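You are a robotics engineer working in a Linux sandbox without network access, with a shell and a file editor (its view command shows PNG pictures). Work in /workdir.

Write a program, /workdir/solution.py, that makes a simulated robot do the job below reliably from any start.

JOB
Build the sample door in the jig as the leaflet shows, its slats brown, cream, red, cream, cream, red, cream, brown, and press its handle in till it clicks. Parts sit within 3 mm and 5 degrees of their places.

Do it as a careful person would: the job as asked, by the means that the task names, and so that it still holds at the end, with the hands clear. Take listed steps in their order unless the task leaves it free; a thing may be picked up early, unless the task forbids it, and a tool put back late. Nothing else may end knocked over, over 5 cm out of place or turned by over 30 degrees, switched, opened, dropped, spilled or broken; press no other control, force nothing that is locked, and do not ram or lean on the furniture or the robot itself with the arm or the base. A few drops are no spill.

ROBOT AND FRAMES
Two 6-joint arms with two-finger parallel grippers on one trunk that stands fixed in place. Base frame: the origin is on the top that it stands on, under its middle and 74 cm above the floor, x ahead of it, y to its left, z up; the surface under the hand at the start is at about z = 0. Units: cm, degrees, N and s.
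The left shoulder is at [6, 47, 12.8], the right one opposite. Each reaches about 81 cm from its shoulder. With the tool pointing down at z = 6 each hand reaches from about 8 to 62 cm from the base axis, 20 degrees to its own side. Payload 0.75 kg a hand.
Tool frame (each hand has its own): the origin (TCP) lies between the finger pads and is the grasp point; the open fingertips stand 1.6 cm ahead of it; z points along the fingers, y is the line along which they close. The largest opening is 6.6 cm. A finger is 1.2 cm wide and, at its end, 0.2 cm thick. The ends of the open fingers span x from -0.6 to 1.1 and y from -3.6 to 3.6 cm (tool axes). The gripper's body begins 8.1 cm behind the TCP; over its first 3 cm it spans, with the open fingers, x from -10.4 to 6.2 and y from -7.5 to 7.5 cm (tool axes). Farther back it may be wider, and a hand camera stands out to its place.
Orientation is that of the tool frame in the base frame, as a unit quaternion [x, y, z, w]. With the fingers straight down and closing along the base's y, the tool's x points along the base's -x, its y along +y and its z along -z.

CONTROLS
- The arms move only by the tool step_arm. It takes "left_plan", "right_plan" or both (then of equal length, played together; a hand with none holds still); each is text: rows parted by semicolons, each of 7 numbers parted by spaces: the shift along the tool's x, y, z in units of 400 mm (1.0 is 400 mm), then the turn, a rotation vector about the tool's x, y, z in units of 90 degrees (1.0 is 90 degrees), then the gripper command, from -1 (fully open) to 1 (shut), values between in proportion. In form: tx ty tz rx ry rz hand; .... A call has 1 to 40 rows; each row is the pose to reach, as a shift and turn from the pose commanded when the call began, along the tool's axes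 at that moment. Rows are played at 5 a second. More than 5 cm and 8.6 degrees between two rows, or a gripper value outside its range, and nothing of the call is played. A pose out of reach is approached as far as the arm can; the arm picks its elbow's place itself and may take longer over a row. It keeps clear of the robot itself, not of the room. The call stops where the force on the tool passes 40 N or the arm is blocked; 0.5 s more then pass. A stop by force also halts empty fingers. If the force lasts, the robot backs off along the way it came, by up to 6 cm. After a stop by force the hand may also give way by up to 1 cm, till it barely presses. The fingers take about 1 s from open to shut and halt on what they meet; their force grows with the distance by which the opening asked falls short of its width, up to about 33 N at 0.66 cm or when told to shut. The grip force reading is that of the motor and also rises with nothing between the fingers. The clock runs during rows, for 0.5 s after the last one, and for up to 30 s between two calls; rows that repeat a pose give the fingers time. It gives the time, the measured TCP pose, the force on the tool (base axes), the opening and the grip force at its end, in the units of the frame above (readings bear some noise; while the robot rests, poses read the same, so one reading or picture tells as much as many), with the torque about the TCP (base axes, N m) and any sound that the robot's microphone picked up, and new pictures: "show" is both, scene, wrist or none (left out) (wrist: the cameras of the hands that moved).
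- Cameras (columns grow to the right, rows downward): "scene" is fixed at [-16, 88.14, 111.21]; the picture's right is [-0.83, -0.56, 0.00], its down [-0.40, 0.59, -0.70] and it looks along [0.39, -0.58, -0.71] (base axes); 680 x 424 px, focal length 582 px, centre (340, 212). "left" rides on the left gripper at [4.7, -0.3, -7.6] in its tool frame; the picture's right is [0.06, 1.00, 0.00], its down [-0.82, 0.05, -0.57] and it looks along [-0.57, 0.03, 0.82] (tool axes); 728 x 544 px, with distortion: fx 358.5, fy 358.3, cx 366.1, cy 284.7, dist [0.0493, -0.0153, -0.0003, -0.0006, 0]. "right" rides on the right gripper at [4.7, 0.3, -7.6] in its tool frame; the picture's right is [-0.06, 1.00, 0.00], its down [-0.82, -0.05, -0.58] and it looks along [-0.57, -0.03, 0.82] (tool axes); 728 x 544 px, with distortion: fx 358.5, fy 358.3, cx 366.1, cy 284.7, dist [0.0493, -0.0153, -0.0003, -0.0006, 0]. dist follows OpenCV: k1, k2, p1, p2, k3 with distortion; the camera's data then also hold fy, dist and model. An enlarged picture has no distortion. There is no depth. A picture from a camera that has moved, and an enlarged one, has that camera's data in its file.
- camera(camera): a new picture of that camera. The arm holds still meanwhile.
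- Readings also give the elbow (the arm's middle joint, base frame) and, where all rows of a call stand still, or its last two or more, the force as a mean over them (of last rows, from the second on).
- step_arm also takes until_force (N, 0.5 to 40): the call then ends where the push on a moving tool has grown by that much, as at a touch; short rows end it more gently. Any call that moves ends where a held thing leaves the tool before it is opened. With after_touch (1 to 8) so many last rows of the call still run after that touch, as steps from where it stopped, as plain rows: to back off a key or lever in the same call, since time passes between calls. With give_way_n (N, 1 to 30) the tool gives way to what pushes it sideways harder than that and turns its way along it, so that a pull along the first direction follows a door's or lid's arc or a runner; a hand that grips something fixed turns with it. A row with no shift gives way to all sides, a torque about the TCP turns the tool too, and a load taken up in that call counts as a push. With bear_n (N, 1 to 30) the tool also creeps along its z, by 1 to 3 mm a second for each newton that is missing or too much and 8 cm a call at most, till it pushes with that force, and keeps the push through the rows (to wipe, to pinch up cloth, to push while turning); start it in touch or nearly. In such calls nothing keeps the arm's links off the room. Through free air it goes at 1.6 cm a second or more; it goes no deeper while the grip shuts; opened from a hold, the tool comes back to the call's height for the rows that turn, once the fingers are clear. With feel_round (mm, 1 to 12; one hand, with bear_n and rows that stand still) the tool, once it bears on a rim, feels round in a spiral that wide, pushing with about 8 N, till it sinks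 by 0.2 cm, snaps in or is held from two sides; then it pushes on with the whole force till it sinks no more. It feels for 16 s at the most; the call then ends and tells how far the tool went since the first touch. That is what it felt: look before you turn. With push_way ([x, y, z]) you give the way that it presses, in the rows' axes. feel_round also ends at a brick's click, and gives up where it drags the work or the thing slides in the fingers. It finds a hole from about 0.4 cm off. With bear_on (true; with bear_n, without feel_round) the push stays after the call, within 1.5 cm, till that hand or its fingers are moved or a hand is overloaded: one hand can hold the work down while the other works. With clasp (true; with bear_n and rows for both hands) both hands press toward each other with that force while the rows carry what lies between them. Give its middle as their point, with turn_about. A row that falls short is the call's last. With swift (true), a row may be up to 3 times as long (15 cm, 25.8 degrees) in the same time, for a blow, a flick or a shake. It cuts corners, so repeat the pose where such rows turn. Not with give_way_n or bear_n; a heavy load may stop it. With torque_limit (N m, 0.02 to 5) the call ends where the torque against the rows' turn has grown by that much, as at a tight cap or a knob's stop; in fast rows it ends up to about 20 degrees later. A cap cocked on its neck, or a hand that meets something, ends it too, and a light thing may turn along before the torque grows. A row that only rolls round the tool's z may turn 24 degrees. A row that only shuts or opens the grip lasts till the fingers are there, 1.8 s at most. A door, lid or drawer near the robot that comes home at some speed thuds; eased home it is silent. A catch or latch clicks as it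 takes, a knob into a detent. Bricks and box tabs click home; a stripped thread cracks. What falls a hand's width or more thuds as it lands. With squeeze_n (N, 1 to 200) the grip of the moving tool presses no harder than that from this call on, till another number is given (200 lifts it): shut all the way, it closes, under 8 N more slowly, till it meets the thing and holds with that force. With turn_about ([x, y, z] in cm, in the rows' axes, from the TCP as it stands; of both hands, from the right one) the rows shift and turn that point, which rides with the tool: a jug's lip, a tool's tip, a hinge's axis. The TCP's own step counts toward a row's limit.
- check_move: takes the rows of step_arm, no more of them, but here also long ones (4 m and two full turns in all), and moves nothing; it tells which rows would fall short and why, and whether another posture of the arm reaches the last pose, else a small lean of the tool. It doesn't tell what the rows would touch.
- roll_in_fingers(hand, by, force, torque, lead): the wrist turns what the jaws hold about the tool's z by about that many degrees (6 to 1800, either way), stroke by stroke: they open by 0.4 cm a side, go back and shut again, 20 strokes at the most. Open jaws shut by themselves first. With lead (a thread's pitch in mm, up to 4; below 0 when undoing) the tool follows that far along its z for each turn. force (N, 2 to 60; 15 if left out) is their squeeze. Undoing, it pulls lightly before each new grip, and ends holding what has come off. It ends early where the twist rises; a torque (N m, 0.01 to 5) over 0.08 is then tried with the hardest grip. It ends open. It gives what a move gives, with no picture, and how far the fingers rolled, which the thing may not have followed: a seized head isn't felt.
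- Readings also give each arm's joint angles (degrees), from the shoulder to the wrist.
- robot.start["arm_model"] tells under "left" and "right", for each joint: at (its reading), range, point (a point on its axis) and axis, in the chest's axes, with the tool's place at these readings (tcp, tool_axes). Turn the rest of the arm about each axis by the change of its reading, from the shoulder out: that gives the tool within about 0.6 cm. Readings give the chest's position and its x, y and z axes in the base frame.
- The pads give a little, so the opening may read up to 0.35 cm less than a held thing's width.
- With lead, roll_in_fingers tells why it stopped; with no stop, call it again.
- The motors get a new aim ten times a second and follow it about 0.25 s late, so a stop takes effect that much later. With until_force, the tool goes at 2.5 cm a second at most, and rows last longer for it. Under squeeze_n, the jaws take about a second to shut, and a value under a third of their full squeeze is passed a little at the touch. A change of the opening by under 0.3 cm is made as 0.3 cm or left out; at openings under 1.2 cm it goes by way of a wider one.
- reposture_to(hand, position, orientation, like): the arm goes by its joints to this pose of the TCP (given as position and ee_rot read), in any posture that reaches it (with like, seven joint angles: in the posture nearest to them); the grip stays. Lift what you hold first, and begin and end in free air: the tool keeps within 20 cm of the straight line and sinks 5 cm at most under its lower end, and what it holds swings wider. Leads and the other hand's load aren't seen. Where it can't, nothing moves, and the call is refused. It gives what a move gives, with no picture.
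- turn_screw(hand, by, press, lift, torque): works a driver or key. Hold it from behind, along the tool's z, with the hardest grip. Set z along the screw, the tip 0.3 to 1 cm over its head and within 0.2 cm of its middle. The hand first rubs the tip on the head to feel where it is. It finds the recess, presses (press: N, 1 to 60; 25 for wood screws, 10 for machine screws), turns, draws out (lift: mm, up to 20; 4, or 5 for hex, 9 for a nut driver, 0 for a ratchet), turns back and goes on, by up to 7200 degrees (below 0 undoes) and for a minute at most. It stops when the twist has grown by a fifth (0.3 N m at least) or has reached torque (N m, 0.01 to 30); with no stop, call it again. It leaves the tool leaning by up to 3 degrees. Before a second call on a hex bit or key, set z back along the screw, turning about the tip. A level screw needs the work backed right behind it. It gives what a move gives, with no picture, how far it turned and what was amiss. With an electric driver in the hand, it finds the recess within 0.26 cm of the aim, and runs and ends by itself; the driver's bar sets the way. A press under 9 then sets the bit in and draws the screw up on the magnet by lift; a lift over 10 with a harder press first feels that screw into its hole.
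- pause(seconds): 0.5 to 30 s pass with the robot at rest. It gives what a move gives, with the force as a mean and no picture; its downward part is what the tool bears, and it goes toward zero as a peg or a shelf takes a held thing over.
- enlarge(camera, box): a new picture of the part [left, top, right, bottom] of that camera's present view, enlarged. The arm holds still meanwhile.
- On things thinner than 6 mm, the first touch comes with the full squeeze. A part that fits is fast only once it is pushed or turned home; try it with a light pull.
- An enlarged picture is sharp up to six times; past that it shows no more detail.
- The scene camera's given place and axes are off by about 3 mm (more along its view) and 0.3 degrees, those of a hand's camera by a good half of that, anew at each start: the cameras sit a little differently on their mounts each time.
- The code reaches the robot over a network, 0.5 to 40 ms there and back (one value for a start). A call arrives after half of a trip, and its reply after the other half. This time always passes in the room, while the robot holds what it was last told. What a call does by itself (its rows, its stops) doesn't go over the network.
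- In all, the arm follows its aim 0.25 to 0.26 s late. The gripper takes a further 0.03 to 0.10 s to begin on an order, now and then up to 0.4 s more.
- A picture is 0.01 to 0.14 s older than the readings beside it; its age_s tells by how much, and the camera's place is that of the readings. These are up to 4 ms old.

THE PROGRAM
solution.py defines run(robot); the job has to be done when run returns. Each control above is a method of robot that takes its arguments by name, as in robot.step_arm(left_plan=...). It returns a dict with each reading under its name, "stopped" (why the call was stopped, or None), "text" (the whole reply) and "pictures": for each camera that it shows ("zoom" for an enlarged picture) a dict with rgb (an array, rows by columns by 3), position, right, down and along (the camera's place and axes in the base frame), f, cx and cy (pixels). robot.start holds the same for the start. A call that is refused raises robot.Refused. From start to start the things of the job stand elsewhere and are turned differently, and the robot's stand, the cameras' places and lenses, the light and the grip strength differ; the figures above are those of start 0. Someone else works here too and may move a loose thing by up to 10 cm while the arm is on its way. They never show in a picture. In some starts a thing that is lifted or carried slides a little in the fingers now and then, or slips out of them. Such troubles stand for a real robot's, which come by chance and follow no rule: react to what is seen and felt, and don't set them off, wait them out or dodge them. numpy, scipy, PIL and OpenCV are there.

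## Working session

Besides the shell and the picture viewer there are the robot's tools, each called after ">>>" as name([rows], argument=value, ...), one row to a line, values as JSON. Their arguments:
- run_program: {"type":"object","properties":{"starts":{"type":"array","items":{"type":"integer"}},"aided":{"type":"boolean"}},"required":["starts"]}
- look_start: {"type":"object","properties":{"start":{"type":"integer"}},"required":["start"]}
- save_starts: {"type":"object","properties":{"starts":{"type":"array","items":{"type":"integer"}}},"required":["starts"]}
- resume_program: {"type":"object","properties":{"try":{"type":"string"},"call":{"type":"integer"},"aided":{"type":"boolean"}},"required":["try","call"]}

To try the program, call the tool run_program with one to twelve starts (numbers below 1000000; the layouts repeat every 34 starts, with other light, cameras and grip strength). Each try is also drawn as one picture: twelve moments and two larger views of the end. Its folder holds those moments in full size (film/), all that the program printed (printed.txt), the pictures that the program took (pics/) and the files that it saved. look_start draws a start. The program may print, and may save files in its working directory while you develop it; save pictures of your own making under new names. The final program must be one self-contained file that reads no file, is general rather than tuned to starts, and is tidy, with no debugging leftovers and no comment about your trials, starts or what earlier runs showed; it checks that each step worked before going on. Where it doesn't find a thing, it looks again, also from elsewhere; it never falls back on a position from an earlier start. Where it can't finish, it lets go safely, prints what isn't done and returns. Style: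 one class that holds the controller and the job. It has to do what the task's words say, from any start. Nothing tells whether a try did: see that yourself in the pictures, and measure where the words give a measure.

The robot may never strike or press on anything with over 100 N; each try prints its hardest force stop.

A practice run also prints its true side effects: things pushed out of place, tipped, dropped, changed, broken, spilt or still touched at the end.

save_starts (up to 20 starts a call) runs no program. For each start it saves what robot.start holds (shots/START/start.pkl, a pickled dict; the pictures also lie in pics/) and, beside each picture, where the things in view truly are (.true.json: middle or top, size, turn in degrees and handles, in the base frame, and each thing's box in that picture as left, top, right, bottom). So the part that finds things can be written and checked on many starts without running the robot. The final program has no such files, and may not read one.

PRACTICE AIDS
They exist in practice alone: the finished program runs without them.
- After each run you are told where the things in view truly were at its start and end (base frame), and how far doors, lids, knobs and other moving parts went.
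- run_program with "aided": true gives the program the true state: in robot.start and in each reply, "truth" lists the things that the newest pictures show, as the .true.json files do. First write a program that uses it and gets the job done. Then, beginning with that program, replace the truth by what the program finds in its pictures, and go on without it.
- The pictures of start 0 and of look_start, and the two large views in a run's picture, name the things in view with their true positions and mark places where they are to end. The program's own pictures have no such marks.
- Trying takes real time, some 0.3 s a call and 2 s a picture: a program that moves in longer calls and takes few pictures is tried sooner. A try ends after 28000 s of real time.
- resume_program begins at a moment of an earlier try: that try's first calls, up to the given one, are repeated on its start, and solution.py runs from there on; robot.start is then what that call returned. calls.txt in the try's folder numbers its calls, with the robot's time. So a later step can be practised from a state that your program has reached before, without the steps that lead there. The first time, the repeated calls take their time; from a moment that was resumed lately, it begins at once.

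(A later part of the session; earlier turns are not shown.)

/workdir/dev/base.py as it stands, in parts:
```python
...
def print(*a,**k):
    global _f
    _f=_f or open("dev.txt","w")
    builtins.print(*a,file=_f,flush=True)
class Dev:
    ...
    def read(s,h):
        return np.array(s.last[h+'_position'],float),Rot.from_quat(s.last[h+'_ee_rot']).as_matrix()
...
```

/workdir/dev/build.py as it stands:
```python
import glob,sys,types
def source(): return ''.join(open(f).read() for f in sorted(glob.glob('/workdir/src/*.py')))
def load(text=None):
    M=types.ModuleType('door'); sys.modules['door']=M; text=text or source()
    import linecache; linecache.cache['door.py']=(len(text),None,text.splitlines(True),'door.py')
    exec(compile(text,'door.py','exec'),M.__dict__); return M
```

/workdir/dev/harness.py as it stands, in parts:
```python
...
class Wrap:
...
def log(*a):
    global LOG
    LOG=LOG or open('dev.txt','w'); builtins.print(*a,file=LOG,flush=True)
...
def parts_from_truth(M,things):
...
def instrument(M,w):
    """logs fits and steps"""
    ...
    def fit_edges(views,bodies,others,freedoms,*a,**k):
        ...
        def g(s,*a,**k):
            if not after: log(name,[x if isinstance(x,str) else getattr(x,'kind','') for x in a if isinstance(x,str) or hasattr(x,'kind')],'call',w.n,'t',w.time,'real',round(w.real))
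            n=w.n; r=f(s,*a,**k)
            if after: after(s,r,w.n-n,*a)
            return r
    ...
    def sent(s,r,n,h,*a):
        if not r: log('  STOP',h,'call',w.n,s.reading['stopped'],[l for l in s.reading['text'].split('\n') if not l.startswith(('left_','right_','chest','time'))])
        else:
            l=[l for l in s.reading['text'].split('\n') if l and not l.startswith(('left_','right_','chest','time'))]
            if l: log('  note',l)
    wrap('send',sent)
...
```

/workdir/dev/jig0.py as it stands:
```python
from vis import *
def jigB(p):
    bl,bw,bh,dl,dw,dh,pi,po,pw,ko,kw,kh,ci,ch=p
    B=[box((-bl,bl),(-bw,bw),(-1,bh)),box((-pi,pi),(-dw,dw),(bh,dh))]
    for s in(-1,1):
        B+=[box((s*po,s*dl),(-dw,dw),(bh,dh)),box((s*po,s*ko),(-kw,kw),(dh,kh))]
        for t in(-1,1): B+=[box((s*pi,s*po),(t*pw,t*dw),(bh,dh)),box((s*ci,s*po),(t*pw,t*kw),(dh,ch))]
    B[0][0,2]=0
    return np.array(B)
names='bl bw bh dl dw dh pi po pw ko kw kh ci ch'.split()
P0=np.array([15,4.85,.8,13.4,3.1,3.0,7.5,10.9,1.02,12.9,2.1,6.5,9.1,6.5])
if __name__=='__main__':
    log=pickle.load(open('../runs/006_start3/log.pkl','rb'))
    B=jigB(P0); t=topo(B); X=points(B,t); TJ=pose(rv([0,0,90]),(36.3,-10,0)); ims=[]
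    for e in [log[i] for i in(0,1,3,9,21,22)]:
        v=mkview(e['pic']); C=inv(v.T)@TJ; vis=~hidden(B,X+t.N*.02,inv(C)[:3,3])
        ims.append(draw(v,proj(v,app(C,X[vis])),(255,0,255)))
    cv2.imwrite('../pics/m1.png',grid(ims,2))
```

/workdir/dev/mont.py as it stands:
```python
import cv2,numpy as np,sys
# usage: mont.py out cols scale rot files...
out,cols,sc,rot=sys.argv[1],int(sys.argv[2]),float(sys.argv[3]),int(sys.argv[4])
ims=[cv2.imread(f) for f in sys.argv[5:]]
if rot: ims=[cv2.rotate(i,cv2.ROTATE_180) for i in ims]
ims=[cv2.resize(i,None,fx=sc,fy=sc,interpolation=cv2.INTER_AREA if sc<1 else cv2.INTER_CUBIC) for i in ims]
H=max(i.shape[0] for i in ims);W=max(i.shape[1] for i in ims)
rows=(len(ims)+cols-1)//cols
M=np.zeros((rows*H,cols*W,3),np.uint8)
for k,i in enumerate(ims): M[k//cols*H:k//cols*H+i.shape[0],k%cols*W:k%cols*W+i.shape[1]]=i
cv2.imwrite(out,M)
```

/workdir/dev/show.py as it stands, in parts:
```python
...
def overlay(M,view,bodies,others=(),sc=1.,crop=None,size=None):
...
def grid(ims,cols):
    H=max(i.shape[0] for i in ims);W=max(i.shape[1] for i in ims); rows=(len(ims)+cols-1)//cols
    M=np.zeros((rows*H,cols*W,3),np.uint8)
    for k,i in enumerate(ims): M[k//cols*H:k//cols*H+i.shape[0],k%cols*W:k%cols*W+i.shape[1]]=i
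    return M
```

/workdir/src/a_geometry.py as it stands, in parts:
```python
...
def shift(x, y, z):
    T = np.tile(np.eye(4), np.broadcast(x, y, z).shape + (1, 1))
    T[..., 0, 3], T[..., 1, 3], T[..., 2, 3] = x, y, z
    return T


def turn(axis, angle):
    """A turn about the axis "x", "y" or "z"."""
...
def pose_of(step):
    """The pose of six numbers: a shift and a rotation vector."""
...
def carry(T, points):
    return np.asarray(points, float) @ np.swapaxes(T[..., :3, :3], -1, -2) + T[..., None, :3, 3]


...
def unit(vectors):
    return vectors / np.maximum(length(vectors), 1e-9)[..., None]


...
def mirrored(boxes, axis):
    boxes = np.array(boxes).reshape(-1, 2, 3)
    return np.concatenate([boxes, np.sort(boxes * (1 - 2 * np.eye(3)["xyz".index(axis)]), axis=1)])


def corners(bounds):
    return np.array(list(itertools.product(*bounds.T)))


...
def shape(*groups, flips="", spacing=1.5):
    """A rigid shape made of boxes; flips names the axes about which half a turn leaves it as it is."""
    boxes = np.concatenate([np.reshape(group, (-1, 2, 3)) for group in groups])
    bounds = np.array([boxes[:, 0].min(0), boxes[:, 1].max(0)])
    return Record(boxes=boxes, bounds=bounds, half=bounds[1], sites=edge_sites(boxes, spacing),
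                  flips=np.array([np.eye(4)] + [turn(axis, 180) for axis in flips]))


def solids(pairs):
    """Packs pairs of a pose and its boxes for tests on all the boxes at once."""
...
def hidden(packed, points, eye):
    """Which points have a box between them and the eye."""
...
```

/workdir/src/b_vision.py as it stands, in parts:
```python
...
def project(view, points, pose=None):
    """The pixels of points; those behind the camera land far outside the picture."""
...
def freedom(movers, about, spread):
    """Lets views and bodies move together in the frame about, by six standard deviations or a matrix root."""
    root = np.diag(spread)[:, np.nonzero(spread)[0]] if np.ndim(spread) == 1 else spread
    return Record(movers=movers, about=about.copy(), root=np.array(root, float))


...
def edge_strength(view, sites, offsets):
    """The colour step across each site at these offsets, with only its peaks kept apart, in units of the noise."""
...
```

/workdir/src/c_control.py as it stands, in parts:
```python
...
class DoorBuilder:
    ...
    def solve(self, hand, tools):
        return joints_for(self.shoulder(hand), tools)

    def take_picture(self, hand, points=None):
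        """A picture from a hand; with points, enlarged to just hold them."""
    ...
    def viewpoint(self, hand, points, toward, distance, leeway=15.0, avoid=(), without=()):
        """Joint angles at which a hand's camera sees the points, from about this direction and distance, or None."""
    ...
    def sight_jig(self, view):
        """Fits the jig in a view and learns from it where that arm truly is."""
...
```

View /workdir/runs/013_start3/film.png

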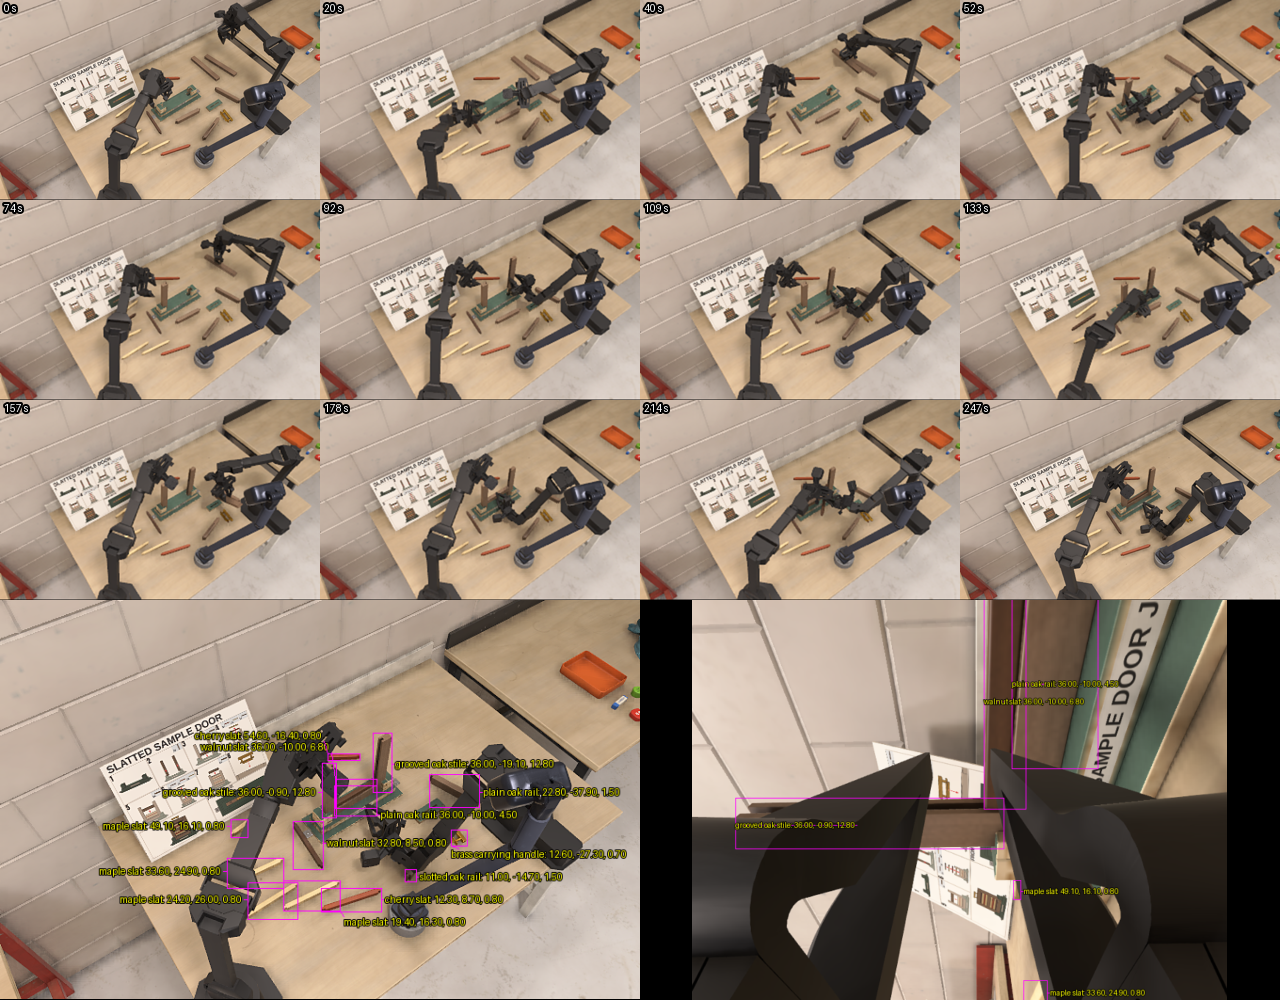

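```bash
cd /workdir; python dev/mont.py pics/m1.png 4 0.45 0 runs/005_start3/pics/*zoom.png; ls runs/005_start3/pics/*zoom.png; cat dev/ba.py | head -110
```

```text
runs/005_start3/pics/003_zoom.png
runs/005_start3/pics/006_zoom.png
runs/005_start3/pics/011_zoom.png
runs/005_start3/pics/014_zoom.png
runs/005_start3/pics/018_zoom.png
runs/005_start3/pics/022_zoom.png
runs/005_start3/pics/026_zoom.png
runs/005_start3/pics/030_zoom.png
runs/005_start3/pics/033_zoom.png
runs/005_start3/pics/036_zoom.png
runs/005_start3/pics/040_zoom.png
runs/005_start3/pics/043_zoom.png
from vis import *
import sys
from jig0 import jigB,names
D=dict(zip(names,[15,4.95,.8,13.5,3.03,2.85,7.5,10.78,1.01,13.,2.16,6.8,9.17,6.8]))
D.update(sl=8.25,ss=7.5,sw=.65,sh=1.6,st=.3,rl=8.25,rs=7.5,rw=.95,rh=3.,rt=.3,gw=.38,gd=.85,tl=12.,tw=1.6,th=.95,ol=3.1,ow=.22,nl=5.,nw=2.,nh=1.2,ml=3.2,mw=.3)
def mjig(D): return jigB([D[k] for k in names])
def mbar(l,s,w,h,t): return np.array([box((-s,s),(-w,w),(0,h)),box((s,l),(-t,t),(0,h)),box((-s,-l),(-t,t),(0,h))])
def mslat(D): return mbar(*[D[k] for k in'sl ss sw sh st'.split()])
def mrail(D): return mbar(*[D[k] for k in'rl rs rw rh rt'.split()])
def mslot(D):
    l,s,w,h,t=[D[k] for k in'rl rs rw rh rt'.split()]; a,b=D['ol'],D['ow']
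    return np.array([box((s,l),(-t,t),(0,h)),box((-s,-l),(-t,t),(0,h)),box((-s,-a),(-w,w),(0,h)),box((s,a),(-w,w),(0,h)),box((-a,a),(b,w),(0,h)),box((-a,a),(-b,-w),(0,h)),box((-a,a),(-b,b),(0,h-1.2))])
def mstile(D):
    l,w,h,g,d=[D[k] for k in'tl tw th gw gd'.split()]
    return np.array([box((-l,l),(-w,w-d),(0,2*h)),box((-l,l),(w-d,w),(0,h-g)),box((-l,l),(w-d,w),(h+g,2*h))])
def mstand(D):
    l,w,h,a,b=[D[k] for k in'nl nw nh ml mw'.split()]
    return np.array([box((-l,-a),(-w,w),(0,h)),box((l,a),(-w,w),(0,h)),box((-a,a),(b,w),(0,h)),box((-a,a),(-b,-w),(0,h))])
def planar(q): return pose(rv([0,0,q[2]]),(q[0],q[1],0))
def objects(truth,jig,stand):
    O=[NS(m=mjig,q=np.array(jig,float),bev=0.0,name='jig'),NS(m=mstand,q=np.array(stand,float),bev=0.0,name='stand')]
    for t in truth:
        n=t['name']; m=mslat if'slat'in n else mslot if'slotted'in n else mrail if'rail'in n else mstile if'stile'in n else None
        if m: O.append(NS(m=m,q=np.array([*t['centre'][:2],t['yaw']+(90 if m is mstile else 0)],float),bev=.06,name=n))
    for o in O: o.q0=o.q.copy(); o.t=topo(o.m(D),0.3)
    return O
def coarse(gr,O):
    if 'init' in gr.e: gr.T=gr.e['init']; return
    if gr.e['cam']=='scene': return
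    v=gr.v[0]; img=cv2.GaussianBlur(v.img,(0,0),2.5); gx=cv2.Sobel(img,-1,1,0); gy=cv2.Sobel(img,-1,0,1)
    S=np.dstack([(gx*gx).sum(-1),(gx*gy).sum(-1),(gy*gy).sum(-1)]); S[v.mask]=0
    Xs=[];Ds=[]
    for o in O:
        B=o.m(D); X=points(B,o.t); To=planar(o.q); ok=~hidden(B,X+o.t.N*.04,app(inv(To),gr.T[:3,3]))&(X[:,2]>.1)
        Xs.append(app(To,X[ok])); Ds.append(To[:3,o.t.axis[ok]].T)
    X=np.vstack(Xs); Dd=np.vstack(Ds); Xc=app(inv(gr.T),X); uv=proj(v,Xc)
    ok=(Xc[:,2]>3)&(abs(uv-[364,272])<[400,300]).all(1)&(np.linalg.norm(Xc,axis=1)<60); X=X[ok][::3]; Dd=Dd[ok][::3]
    tg=proj(v,app(inv(gr.T),X+.1*Dd))-proj(v,app(inv(gr.T),X)); tg/=np.linalg.norm(tg,axis=1,keepdims=True); n=np.c_[-tg[:,1],tg[:,0]]; nn=np.c_[n[:,0]**2,2*n[:,0]*n[:,1],n[:,1]**2]
    c=np.array(gr.e['reading'][gr.e['cam']+'_position']); best=np.zeros(6)
    for g in(np.array([(0,0,0,*w) for w in itertools.product(np.arange(-7,7.1,1),repeat=3)]),)+tuple(np.random.randn(1500,6)*np.array([.5,.5,.5,1,1,1])*k for k in(1,.6,.3)):
        g=g+best; R=Rot.from_rotvec(g[:,3:],degrees=True).as_matrix()
        Y=np.einsum('kji,knj->kni',R,X[None]-c-g[:,None,:3])+c; uv=proj(v,app(inv(gr.T),Y))
        val=cv2.remap(S,uv.astype(np.float32),None,cv2.INTER_LINEAR); sc=(np.maximum((val*nn).sum(-1),0)**.25).sum(1); best=g[sc.argmax()]
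    R=rv(best[3:]); gr.T=pose(R,c-R@c+best[:3])@gr.T
def run(log,O,free,sched,fixo=(0,)):
    G=[]
    for e in log:
        v=mkview(e['pic']); v.img=cv2.GaussianBlur(np.sqrt(v.rgb.astype(np.float32))*16,(0,0),.7); v.mask=darkmask(v.rgb) if e['cam']!='scene' else np.zeros(v.rgb.shape[:2],bool)
        if'box'in e and G and e['cam']!='scene': G[-1].v.append(v)
        else: G.append(NS(v=[v],T=v.T.copy(),T0=v.T.copy(),e=e))
    for gr in G: coarse(gr,O)
    nP=len(free); nO=len(O); N=nP+3*nO+6*len(G)
    for rng,mode in sched:
        H=np.zeros((N,N)); g=np.zeros(N); tot=[]
        Bs=[o.m(D) for o in O]; Xs=[points(B,o.t,o.bev) for B,o in zip(Bs,O)]
        dX=[[ (points(o.m({**D,k:D[k]+1e-4}),o.t,o.bev)-X)/1e-4 for k in free] for o,X in zip(O,Xs)]
        for gi,gr in enumerate(G):
            gr.dbg=[]; gr.res=[]
            for v in gr.v:
                dbg=[]
                for oi,o in enumerate(O):
                    X=Xs[oi]; To=planar(o.q); C=inv(gr.T)@To; Xc=app(C,X); uv=proj(v,Xc); h,w=v.mask.shape
                    ok=(Xc[:,2]>3)&(uv[:,0]>6)&(uv[:,0]<w-6)&(uv[:,1]>6)&(uv[:,1]<h-6)&(np.linalg.norm(Xc,axis=1)<(45 if gr.e['cam']!='scene' else 200))&(X[:,2]>.1)
                    i=np.nonzero(ok)[0]; i=i[~v.mask[uv[i,1].astype(int),uv[i,0].astype(int)]]
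                    for oj,o2 in enumerate(O):
                        if len(i)==0: break
                        M=inv(planar(o2.q)); i=i[~hidden(Bs[oj],app(M@To,X[i]+o.t.N[i]*.04),app(M,gr.T[:3,3]))]
                    if len(i)<5: continue
                    Xc=Xc[i]; uv=uv[i]; J=np.stack([(proj(v,Xc+1e-4*a)-uv)/1e-4 for a in np.eye(3)],-1)
                    tg=np.einsum('nij,nj->ni',J,C[:3,o.t.axis[i]].T); tg/=np.linalg.norm(tg,axis=1,keepdims=True); n=np.c_[-tg[:,1],tg[:,0]]
                    k=v.f[0]/358 if gr.e['cam']!='scene' else 1
                    r,st=search(v.img,uv,n,round(rng*k**.7)); a=np.einsum('ni,nij->nj',n,J)
                    wt=np.clip(st/15,0,1)/(1+(r/(max(rng*k**.7/4,.6)))**2)
                    ao=a@C[:3,:3]; aw=a@gr.T[:3,:3].T; Xw=app(To,X[i])-To[:3,3]
                    A=np.c_[np.array([(ao*d[i]).sum(1) for d in dX[oi]]).T,aw[:,:2],np.radians(np.cross(Xw,aw)[:,2]),-a,-np.cross(Xc,a)]
                    idx=np.r_[np.arange(nP),nP+3*oi+np.arange(3),nP+3*nO+6*gi+np.arange(6)]
                    H[np.ix_(idx,idx)]+=A.T@(A*wt[:,None]); g[idx]+=A.T@(wt*r); tot+=list(r[st>10]); gr.res+=list(r[st>10]); dbg.append(uv)
                gr.dbg.append(np.vstack(dbg) if dbg else np.zeros((0,2)))
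        pr=np.r_[np.full(nP,1e9 if mode<2 else 300.),np.tile([30,30,3.],nO),np.tile([3,3,3,1e3,1e3,1e3],len(G))]
        for oi in range(nO):
            if mode==0 and oi!=1: pr[nP+3*oi:nP+3*oi+3]=1e9
            elif oi>1:
                s=slice(nP+3*oi,nP+3*oi+3); w=np.array([300,300,3.]); pr[s]=w; g[s]+=w*(O[oi].q0-O[oi].q)
        x=np.linalg.solve(H+np.diag(pr),g)
        for gi,gr in enumerate(G): k=nP+3*nO+6*gi; gr.H=H[k:k+6,k:k+6].copy()
        for k,d in zip(free,x): D[k]+=d
        for oi,o in enumerate(O): o.q+=x[nP+3*oi:nP+3*oi+3]
        for gi,gr in enumerate(G): gr.T=gr.T@twist(x[nP+3*nO+6*gi:][:6])
        print(rng,mode,len(tot),np.median(np.abs(tot)).round(3),flush=True)
    return G
if __name__=='__main__':
    l5=pickle.load(open('../runs/005_start3/log.pkl','rb')); l6=pickle.load(open('../runs/006_start3/log.pkl','rb'))
    import json
    truth=json.load(open('../shots/3/pics/000_scene.true.json'))['things']
    from bp import bp
    print([bp('../runs/003_start3/pics/006_zoom.json',uv,1.2) for uv in[(599,260),(631,294)]])
    O=objects(truth,(36.3,-10,90),(22.0,-26.7,90))
    free=[k for k in D if k not in('sl','rl','tl','sh','rh','th')]
    G=run(l6+l5[4:],O,free,[(10,0)]*4+[(8,1)]*3+[(6,2)]*6+[(4,2)]*5+[(2.5,2)]*6)
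    print({k:round(float(v),3) for k,v in D.items()})
    for o in O: print(o.name,o.q.round(2),(o.q-o.q0).round(2))
    for gr in G:
        d=untwist(inv(gr.T0)@gr.T); print(gr.e['cam'],gr.e['tag'],len(gr.res),np.median(np.abs(gr.res)).round(2) if gr.res else 0,(gr.T[:3,3]-gr.T0[:3,3]).round(2),np.degrees(gr.T0[:3,:3]@d[3:]).round(2),np.degrees(d[3:]).round(2))
    pickle.dump(dict(D=D,G=[(g.T,g.T0,g.e['cam'],g.e['reading'],len(g.res),np.median(np.abs(g.res)) if g.res else 9) for g in G]),open('ba3.pkl','wb'))
    ims=[draw(G[i].v[j],G[i].dbg[j],(255,0,255)) for i,j in[(2,0),(11,1),(13,1),(-2,1),(-3,1),(-10,1)]]
    cv2.imwrite('../pics/m1.png',grid(ims,2))
```

View /workdir/pics/m1.png

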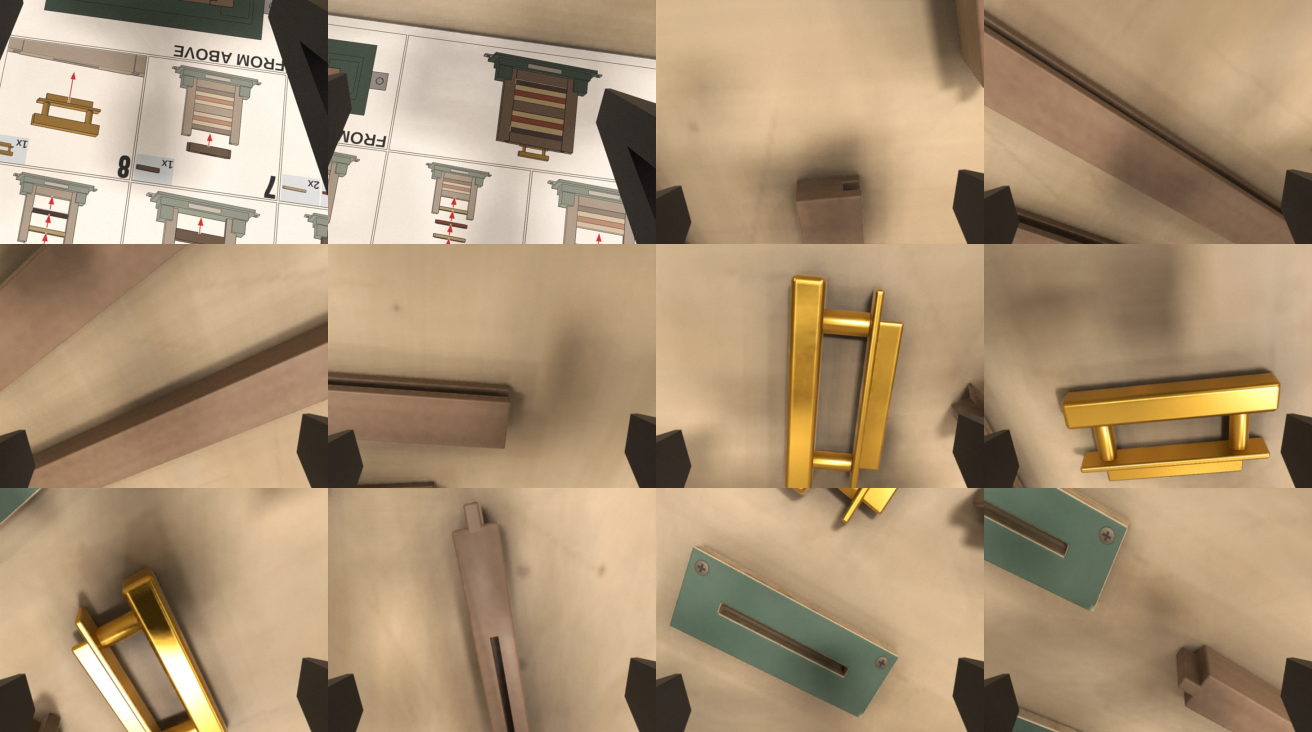

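```bash
cd /workdir; python - <<'E'
import re
s=open('dev/harness.py').read()
s=s.replace("""if l and not l.startswith(('left_','right_','chest','time'))]
            if l: log""","""if l and not l.startswith(('left_','right_','chest','time')) and 'joints allow a turn' not in l]
            if l: log""")
s=s.replace("""if not l.startswith(('left_','right_','chest','time'))])""","""if l and not l.startswith(('left_','right_','chest','time')) and 'joints allow a turn' not in l])""")
s+='''def restore(d,path):
    st,extra,n=pickle.load(open(path,'rb')); d.__dict__.update(st); return extra
'''
open('dev/harness.py','w').write(s)
E
grep "note" runs/013_start3/dev.txt | cut -c1-330 | sort | uniq -c | sort -rn | head -5
cat > solution.py <<'E'
import sys; sys.path.insert(0,'/workdir/dev')
from harness import *
import json
M=build.load(); globals().update({k:v for k,v in M.__dict__.items() if k[0]!='_'})
def run(robot):
    w=Wrap(robot); instrument(M,w); st=int(os.getcwd().split('start')[-1])%34; d=DoorBuilder(w); V=[]
    try:
        d.jig=Record(shape=SHAPES['jig'],pose=shift(36.05,-10.01,0)@turn('z',90))
        d.loose,d.fixtures=parts_from_truth(M,json.load(open(f'/workdir/shots/{st}/pics/000_scene.true.json'))['things'])
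        pts=carry(d.jig.pose,corners(box(12,2,(6.9,7))))
        for h in ['right']:
            for tw in((-.3,.5,1),(-1,.5,1),(.3,1,1),(-.5,1,.5)):
                d.go(h,d.viewpoint(h,pts,np.array(tw)*(1,SIDE[h],1),25,without=[d.jig])); d.sight_jig(d.take_picture(h))
        for kind in('handle','slotted rail'):
            part=next(p for p in d.loose if p.kind==kind); pts=carry(part.pose,corners(part.shape.bounds+[[-.7],[.7]]))
            for tw in((0,0,1),(1,0,1),(-1,0,1.5),(0,1,1),(0,-1,1),(1,1,.8),(1,-1,.8))[:7 if kind=='handle' else 4]:
                j=d.viewpoint('right',pts,tw,16 if kind=='handle' else 19,leeway=10,without=[part])
                if j is None: continue
                d.go('right',j); v=d.take_picture('right',pts); v.tone=None; V.append((kind,v,part.pose))
    except Exception: log(traceback.format_exc())
    log('end',w.time,w.real); pickle.dump(V,open('V.pkl','wb'))
E
```

```text
     13   note ["right joints allow a turn about the tool's z of: [140.0, -200.0]"]
     12   note ["right joints allow a turn about the tool's z of: [230.0, -110.0]"]
      9   note ["left joints allow a turn about the tool's z of: [140.0, -200.0]"]
      7   note ["right joints allow a turn about the tool's z of: [50.0, -300.0]"]
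      7   note ["left joints allow a turn about the tool's z of: [290.0, -50.0]"]
```

>>> run_program(starts=[3], aided=true)

```text
start 3: the program ran to its end; ended at 76 s after 36 calls; force stops 0; side effects: none; picture: runs/014_start3/film.png
truly, at the start (base frame, cm): grooved oak stile middle [47.3, -41.6, 1.0], turned -87.0 degrees; grooved oak stile middle [43.5, -51.4, 1.0], turned -79.0 degrees; plain oak rail middle [24.8, -9.4, 1.5], turned -95.0 degrees; walnut slat middle [42.7, 21.9, 0.8], turned -85.0 degrees; maple slat middle [24.2, 26.0, 0.8], turned -90.0 degrees; cherry slat middle [54.6, -16.4, 0.8], turned -124.0 degrees; maple slat middle [33.6, 24.9, 0.8], turned -96.0 degrees; plain oak rail middle [22.8, -37.9, 1.5], turned 18.0 degrees; maple slat middle [49.1, 16.1, 0.8], turned -81.0 degrees; cherry slat middle [12.3, 8.7, 0.8], turned -106.0 degrees; maple slat middle [19.4, 16.3, 0.8], turned -97.0 degrees; walnut slat middle [32.8, 8.5, 0.8], turned -5.0 degrees; slotted oak rail middle [11.0, -14.7, 1.5], turned -73.0 degrees; brass carrying handle middle [12.6, -27.3, 0.7], turned -7.0 degrees; leaflet middle [62.6, 25.5, 13.3], turned -90.0 degrees
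truly, at the end (base frame, cm): grooved oak stile middle [47.3, -41.6, 1.0], turned -87.0 degrees; grooved oak stile middle [43.5, -51.4, 1.0], turned -79.0 degrees; plain oak rail middle [24.8, -9.4, 1.5], turned -95.0 degrees; walnut slat middle [42.7, 21.9, 0.8], turned -85.0 degrees; maple slat middle [24.2, 26.0, 0.8], turned -90.0 degrees; cherry slat middle [54.6, -16.4, 0.8], turned -124.0 degrees; maple slat middle [33.6, 24.9, 0.8], turned -96.0 degrees; plain oak rail middle [22.8, -37.9, 1.5], turned 18.0 degrees; maple slat middle [49.1, 16.1, 0.8], turned -81.0 degrees; cherry slat middle [12.3, 8.7, 0.8], turned -106.0 degrees; maple slat middle [19.4, 16.3, 0.8], turned -97.0 degrees; walnut slat middle [32.8, 8.5, 0.8], turned -5.0 degrees; slotted oak rail middle [11.0, -14.7, 1.5], turned -73.0 degrees; brass carrying handle middle [12.6, -27.3, 0.7], turned -7.0 degrees; leaflet middle [62.6, 25.5, 13.3], turned -90.0 degrees
```

```bash
cd /workdir; cat runs/014_start3/dev.txt; cat > dev/t_handle.py <<'E'
from harness import *
M=build.load(); globals().update({k:v for k,v in M.__dict__.items() if k[0]!='_'})
V=pickle.load(open('../runs/014_start3/V.pkl','rb')); ims=[]
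for kind,v,pose in V:
    v.tone=cv2.GaussianBlur(16*np.sqrt(v.rgb.astype(np.float32)),(0,0),.7)
    b=Record(shape=SHAPES[kind],pose=pose); f=freedom([v],v.pose,[.2,.2,.2,.3,.3,.3]); fit_edges([v],[b],[],[f]); print(kind,f.step,b.shown,b.found,v.size)
    ims.append(show.overlay(M,v,[b],crop=25,size=(480,400)))
cv2.imwrite('../pics/m1.png',show.grid(ims,4))
E
cd dev; python t_handle.py
```

```text
  fit 1 call 3 164:0.94 | [-0.62 -0.05  0.32  0.79  0.38  0.07] 0.1s
  fit 2 call 5 120:0.72 | [-0.19  0.23  0.14  0.25 -0.88 -0.17] 0.1s
  fit 3 call 7 162:0.91 | [ 0.04  0.05  0.17  0.02 -0.19  0.25] 0.1s
  fit 4 call 9 145:0.85 | [ 0.24  0.18  0.27  0.38  0.2  -0.28] 0.1s
end 76.1 50.927250146865845
handle [-0.24 -0.03  0.08 -0.06  0.16 -0.53] 92.0 0.8478260869565217 [728 543]
handle [ 0.1  -0.07 -0.16  0.01  0.33 -0.44] 99.0 0.8686868686868687 [728 543]
handle [-0.26  0.15  0.31 -0.59  0.16 -0.26] 88.0 0.75 [728 543]
handle [ 0.23  0.34  0.05 -0.21  0.36 -0.18] 80.0 0.6875 [728 543]
handle [-0.08  0.21  0.07  0.68  0.15 -0.29] 73.0 0.821917808219178 [728 543]
handle [-0.15  0.24 -0.04 -0.45  0.12 -0.17] 89.0 0.6741573033707865 [728 543]
handle [-0.01  0.23  0.06  0.08  0.79 -0.27] 79.0 0.8354430379746836 [728 543]
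slotted rail [ 0.16  0.01  0.05  0.01  0.18 -0.02] 62.0 0.9516129032258065 [728 543]
slotted rail [0.02 0.23 0.09 0.12 0.22 0.17] 60.0 0.85 [728 543]
slotted rail [ 0.06 -0.52 -0.16  0.13 -0.09 -0.05] 60.0 0.9 [728 543]
slotted rail [ 0.05  0.28  0.11 -0.14 -0.14  0.04] 71.0 0.9154929577464789 [728 543]
```

View /workdir/pics/m1.png

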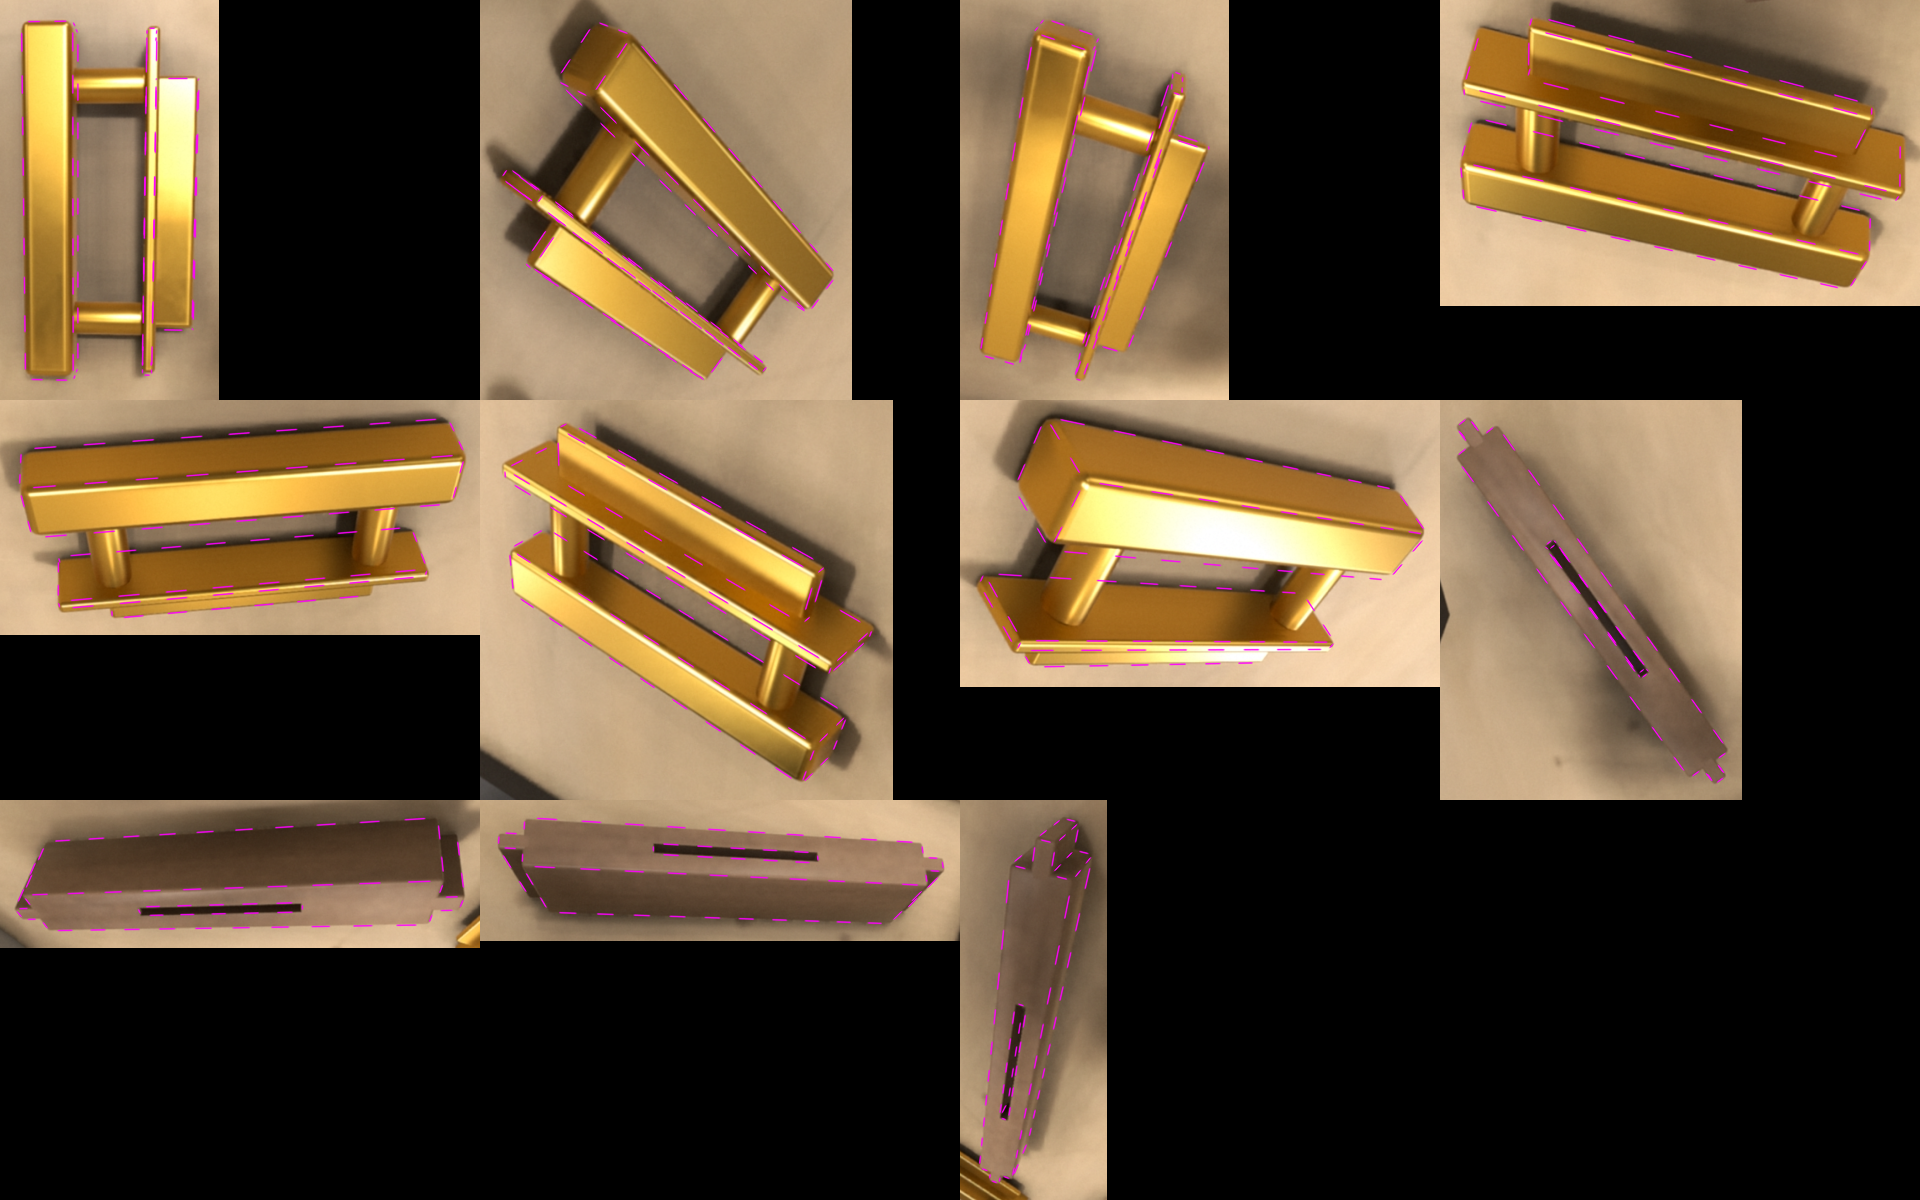

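```bash
cd /workdir/dev; cat > t_handle2.py <<'E'
from harness import *
M=build.load(); globals().update({k:v for k,v in M.__dict__.items() if k[0]!='_'})
V=pickle.load(open('../runs/014_start3/V.pkl','rb'))
def hs(p): return shape(box(p[0],p[1],(p[2],2.05)),box(p[3],p[4],(p[5],p[6])),box(p[7],p[8],(p[9],p[5])),flips='z',spacing=.53)
def rs(p): return shape(box(p[0],p[1],(-1.5,.3)),mirrored(box(p[0],(p[2],p[1]),1.5),'y'),mirrored([box((p[3],p[0]),p[1],1.5),box((p[3],p[4]),p[5],1.5)],'x'),spacing=.77)
posts=mirrored(box((2.5,3.1),.33,(-.8,.95)),'x')
for kind,mk,p in(('handle',hs,np.array([4.2,.6,.95,4,.7,-1.05,-.8,3,.19,-2.05])),('slotted rail',rs,np.array([7.46,.95,.21,3.08,8.25,.3]))):
    W=[(v,pose) for k,v,pose in V if k==kind]; pose=W[0][1]
    for v,_ in W:
        v.tone=cv2.GaussianBlur(16*np.sqrt(v.rgb.astype(np.float32)),(0,0),.7); v.p0=v.pose.copy()
        b=Record(shape=mk(p),pose=pose); f=freedom([v],v.pose,[.2,.2,.2,.3,.3,.3]); fit_edges([v],[b],[],[f])
    for it in range(12):
        n=len(p); H=np.zeros((n+6*len(W),)*2); g=np.zeros(len(H)); S=mk(p); dS=[(mk(p+1e-3*e).sites.middle-S.sites.middle)/1e-3 for e in np.eye(n)]
        for i,(v,_) in enumerate(W):
            X=carry(pose,S.sites.middle); Hf=S.sites.half@pose[:3,:3].T
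            ok=~hidden(solids([(pose,S.boxes)]+[(pose,posts)]*(kind=='handle')),X+.06*S.sites.out@pose[:3,:3].T,v.pose[:3,3])&(X[:,2]>.15)
            X=X[ok]; px=project(v,X); al=(project(v,X+Hf[ok])-project(v,X-Hf[ok]))/2; nr=unit(al[:,::-1]*(-1,1))
            off=np.arange(-5,5.1,.5); st,pk=edge_strength(v,Record(pixel=px,along=al,normal=nr),off)
            k=(pk*st/(1+(off/3)**2)).argmax(1); r=off[k]; w=np.clip(st[np.arange(len(k)),k]/10,0,1)/(1+(r/1.5)**2)
            pull=np.stack([((project(v,X+1e-3*e)-px)*nr).sum(-1)*1e3 for e in np.eye(3)],-1)
            A=np.c_[np.array([((d[ok]@pose[:3,:3].T)*pull).sum(1) for d in dS]).T,-pull@v.pose[:3,:3],-np.radians(np.cross(X-v.pose[:3,3],pull))@v.pose[:3,:3]]
            idx=np.r_[np.arange(n),n+6*i+np.arange(6)]; H[np.ix_(idx,idx)]+=A.T@(A*w[:,None]); g[idx]+=A.T@(w*r)
        pr=np.r_[np.full(n,100.),np.full(6*len(W),20.)]
        if kind!='handle': pr[4]=1e9
        else: pr[0]=1e9
        x=np.linalg.solve(H+np.diag(pr),g); p=p+x[:n]
        for i,(v,_) in enumerate(W): v.pose=v.pose@pose_of(x[n+6*i:][:6])
    print(kind,p.round(3).tolist())
    if kind=='handle':
        cv2.imwrite('../pics/m1.png',show.grid([show.overlay(M,W[i][0],[Record(shape=shape(mk(p).boxes,mirrored(box((2.4,3.2),.01,(-.8,.95)),'x'),spacing=.53),pose=pose)],crop=25,size=(800,620)) for i in(0,1,3,4)],2))
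E
python t_handle2.py
```

```text
Traceback (most recent call last):
  File "/workdir/dev/t_handle2.py", line 13, in <module>
    n=len(p); H=np.zeros((n+6*len(W),)*2); g=np.zeros(len(H)); S=mk(p); dS=[(mk(p+1e-3*e).sites.middle-S.sites.middle)/1e-3 for e in np.eye(n)]
                                                                             ~~~~~~~~~~~~~~~~~~~~~~~~~^~~~~~~~~~~~~~~
ValueError: operands could not be broadcast together with shapes (224,3) (228,3) 
```

View /workdir/pics/m1.png

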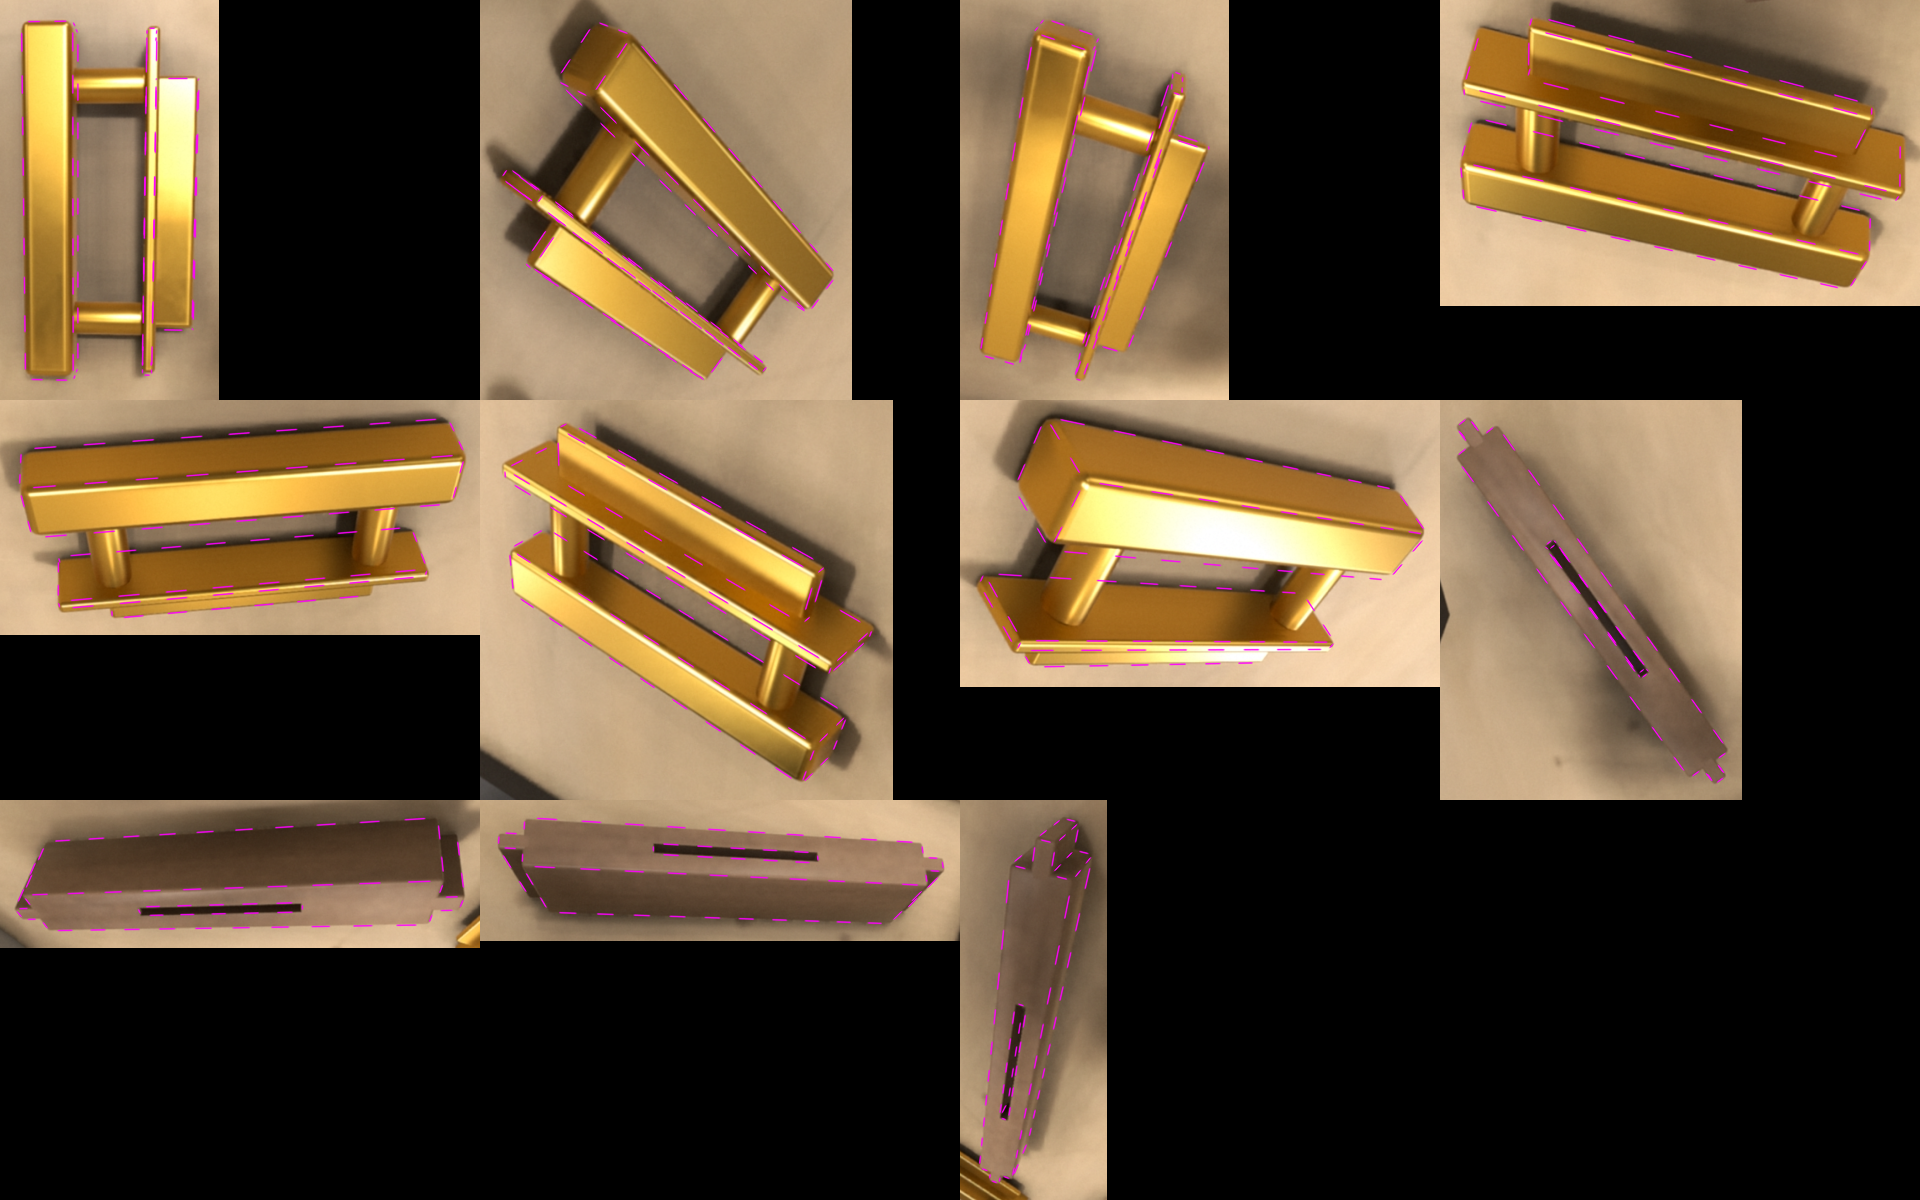

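```bash
cd /workdir/dev; sed -i 's/^M=build.load();/M=build.load(build.source().replace("span < 0.25","span < 0.03"));/' t_handle2.py; python t_handle2.py && python mont.py ../pics/m2.png 1 0.7 0 ../pics/m1.png
```

```text
handle [4.2, 0.562, 0.971, 4.027, 0.684, -1.087, -0.823, 3.015, 0.147, -2.002]Traceback (most recent call last):
  File "/workdir/dev/t_handle2.py", line 13, in <module>
    n=len(p); H=np.zeros((n+6*len(W),)*2); g=np.zeros(len(H)); S=mk(p); dS=[(mk(p+1e-3*e).sites.middle-S.sites.middle)/1e-3 for e in np.eye(n)]
                                                                             ~~~~~~~~~~~~~~~~~~~~~~~~~^~~~~~~~~~~~~~~
ValueError: operands could not be broadcast together with shapes (204,3) (200,3) 
```

```bash
cd /workdir/dev; sed -i 's/spacing=.77/spacing=.91/' t_handle2.py; python t_handle2.py;  python mont.py ../pics/m2.png 1 0.7 0 ../pics/m1.png
```

```text
handle [4.2, 0.562, 0.971, 4.027, 0.684, -1.087, -0.823, 3.015, 0.147, -2.002]
slotted rail [7.463, 0.939, 0.174, 3.026, 8.25, 0.296]
```

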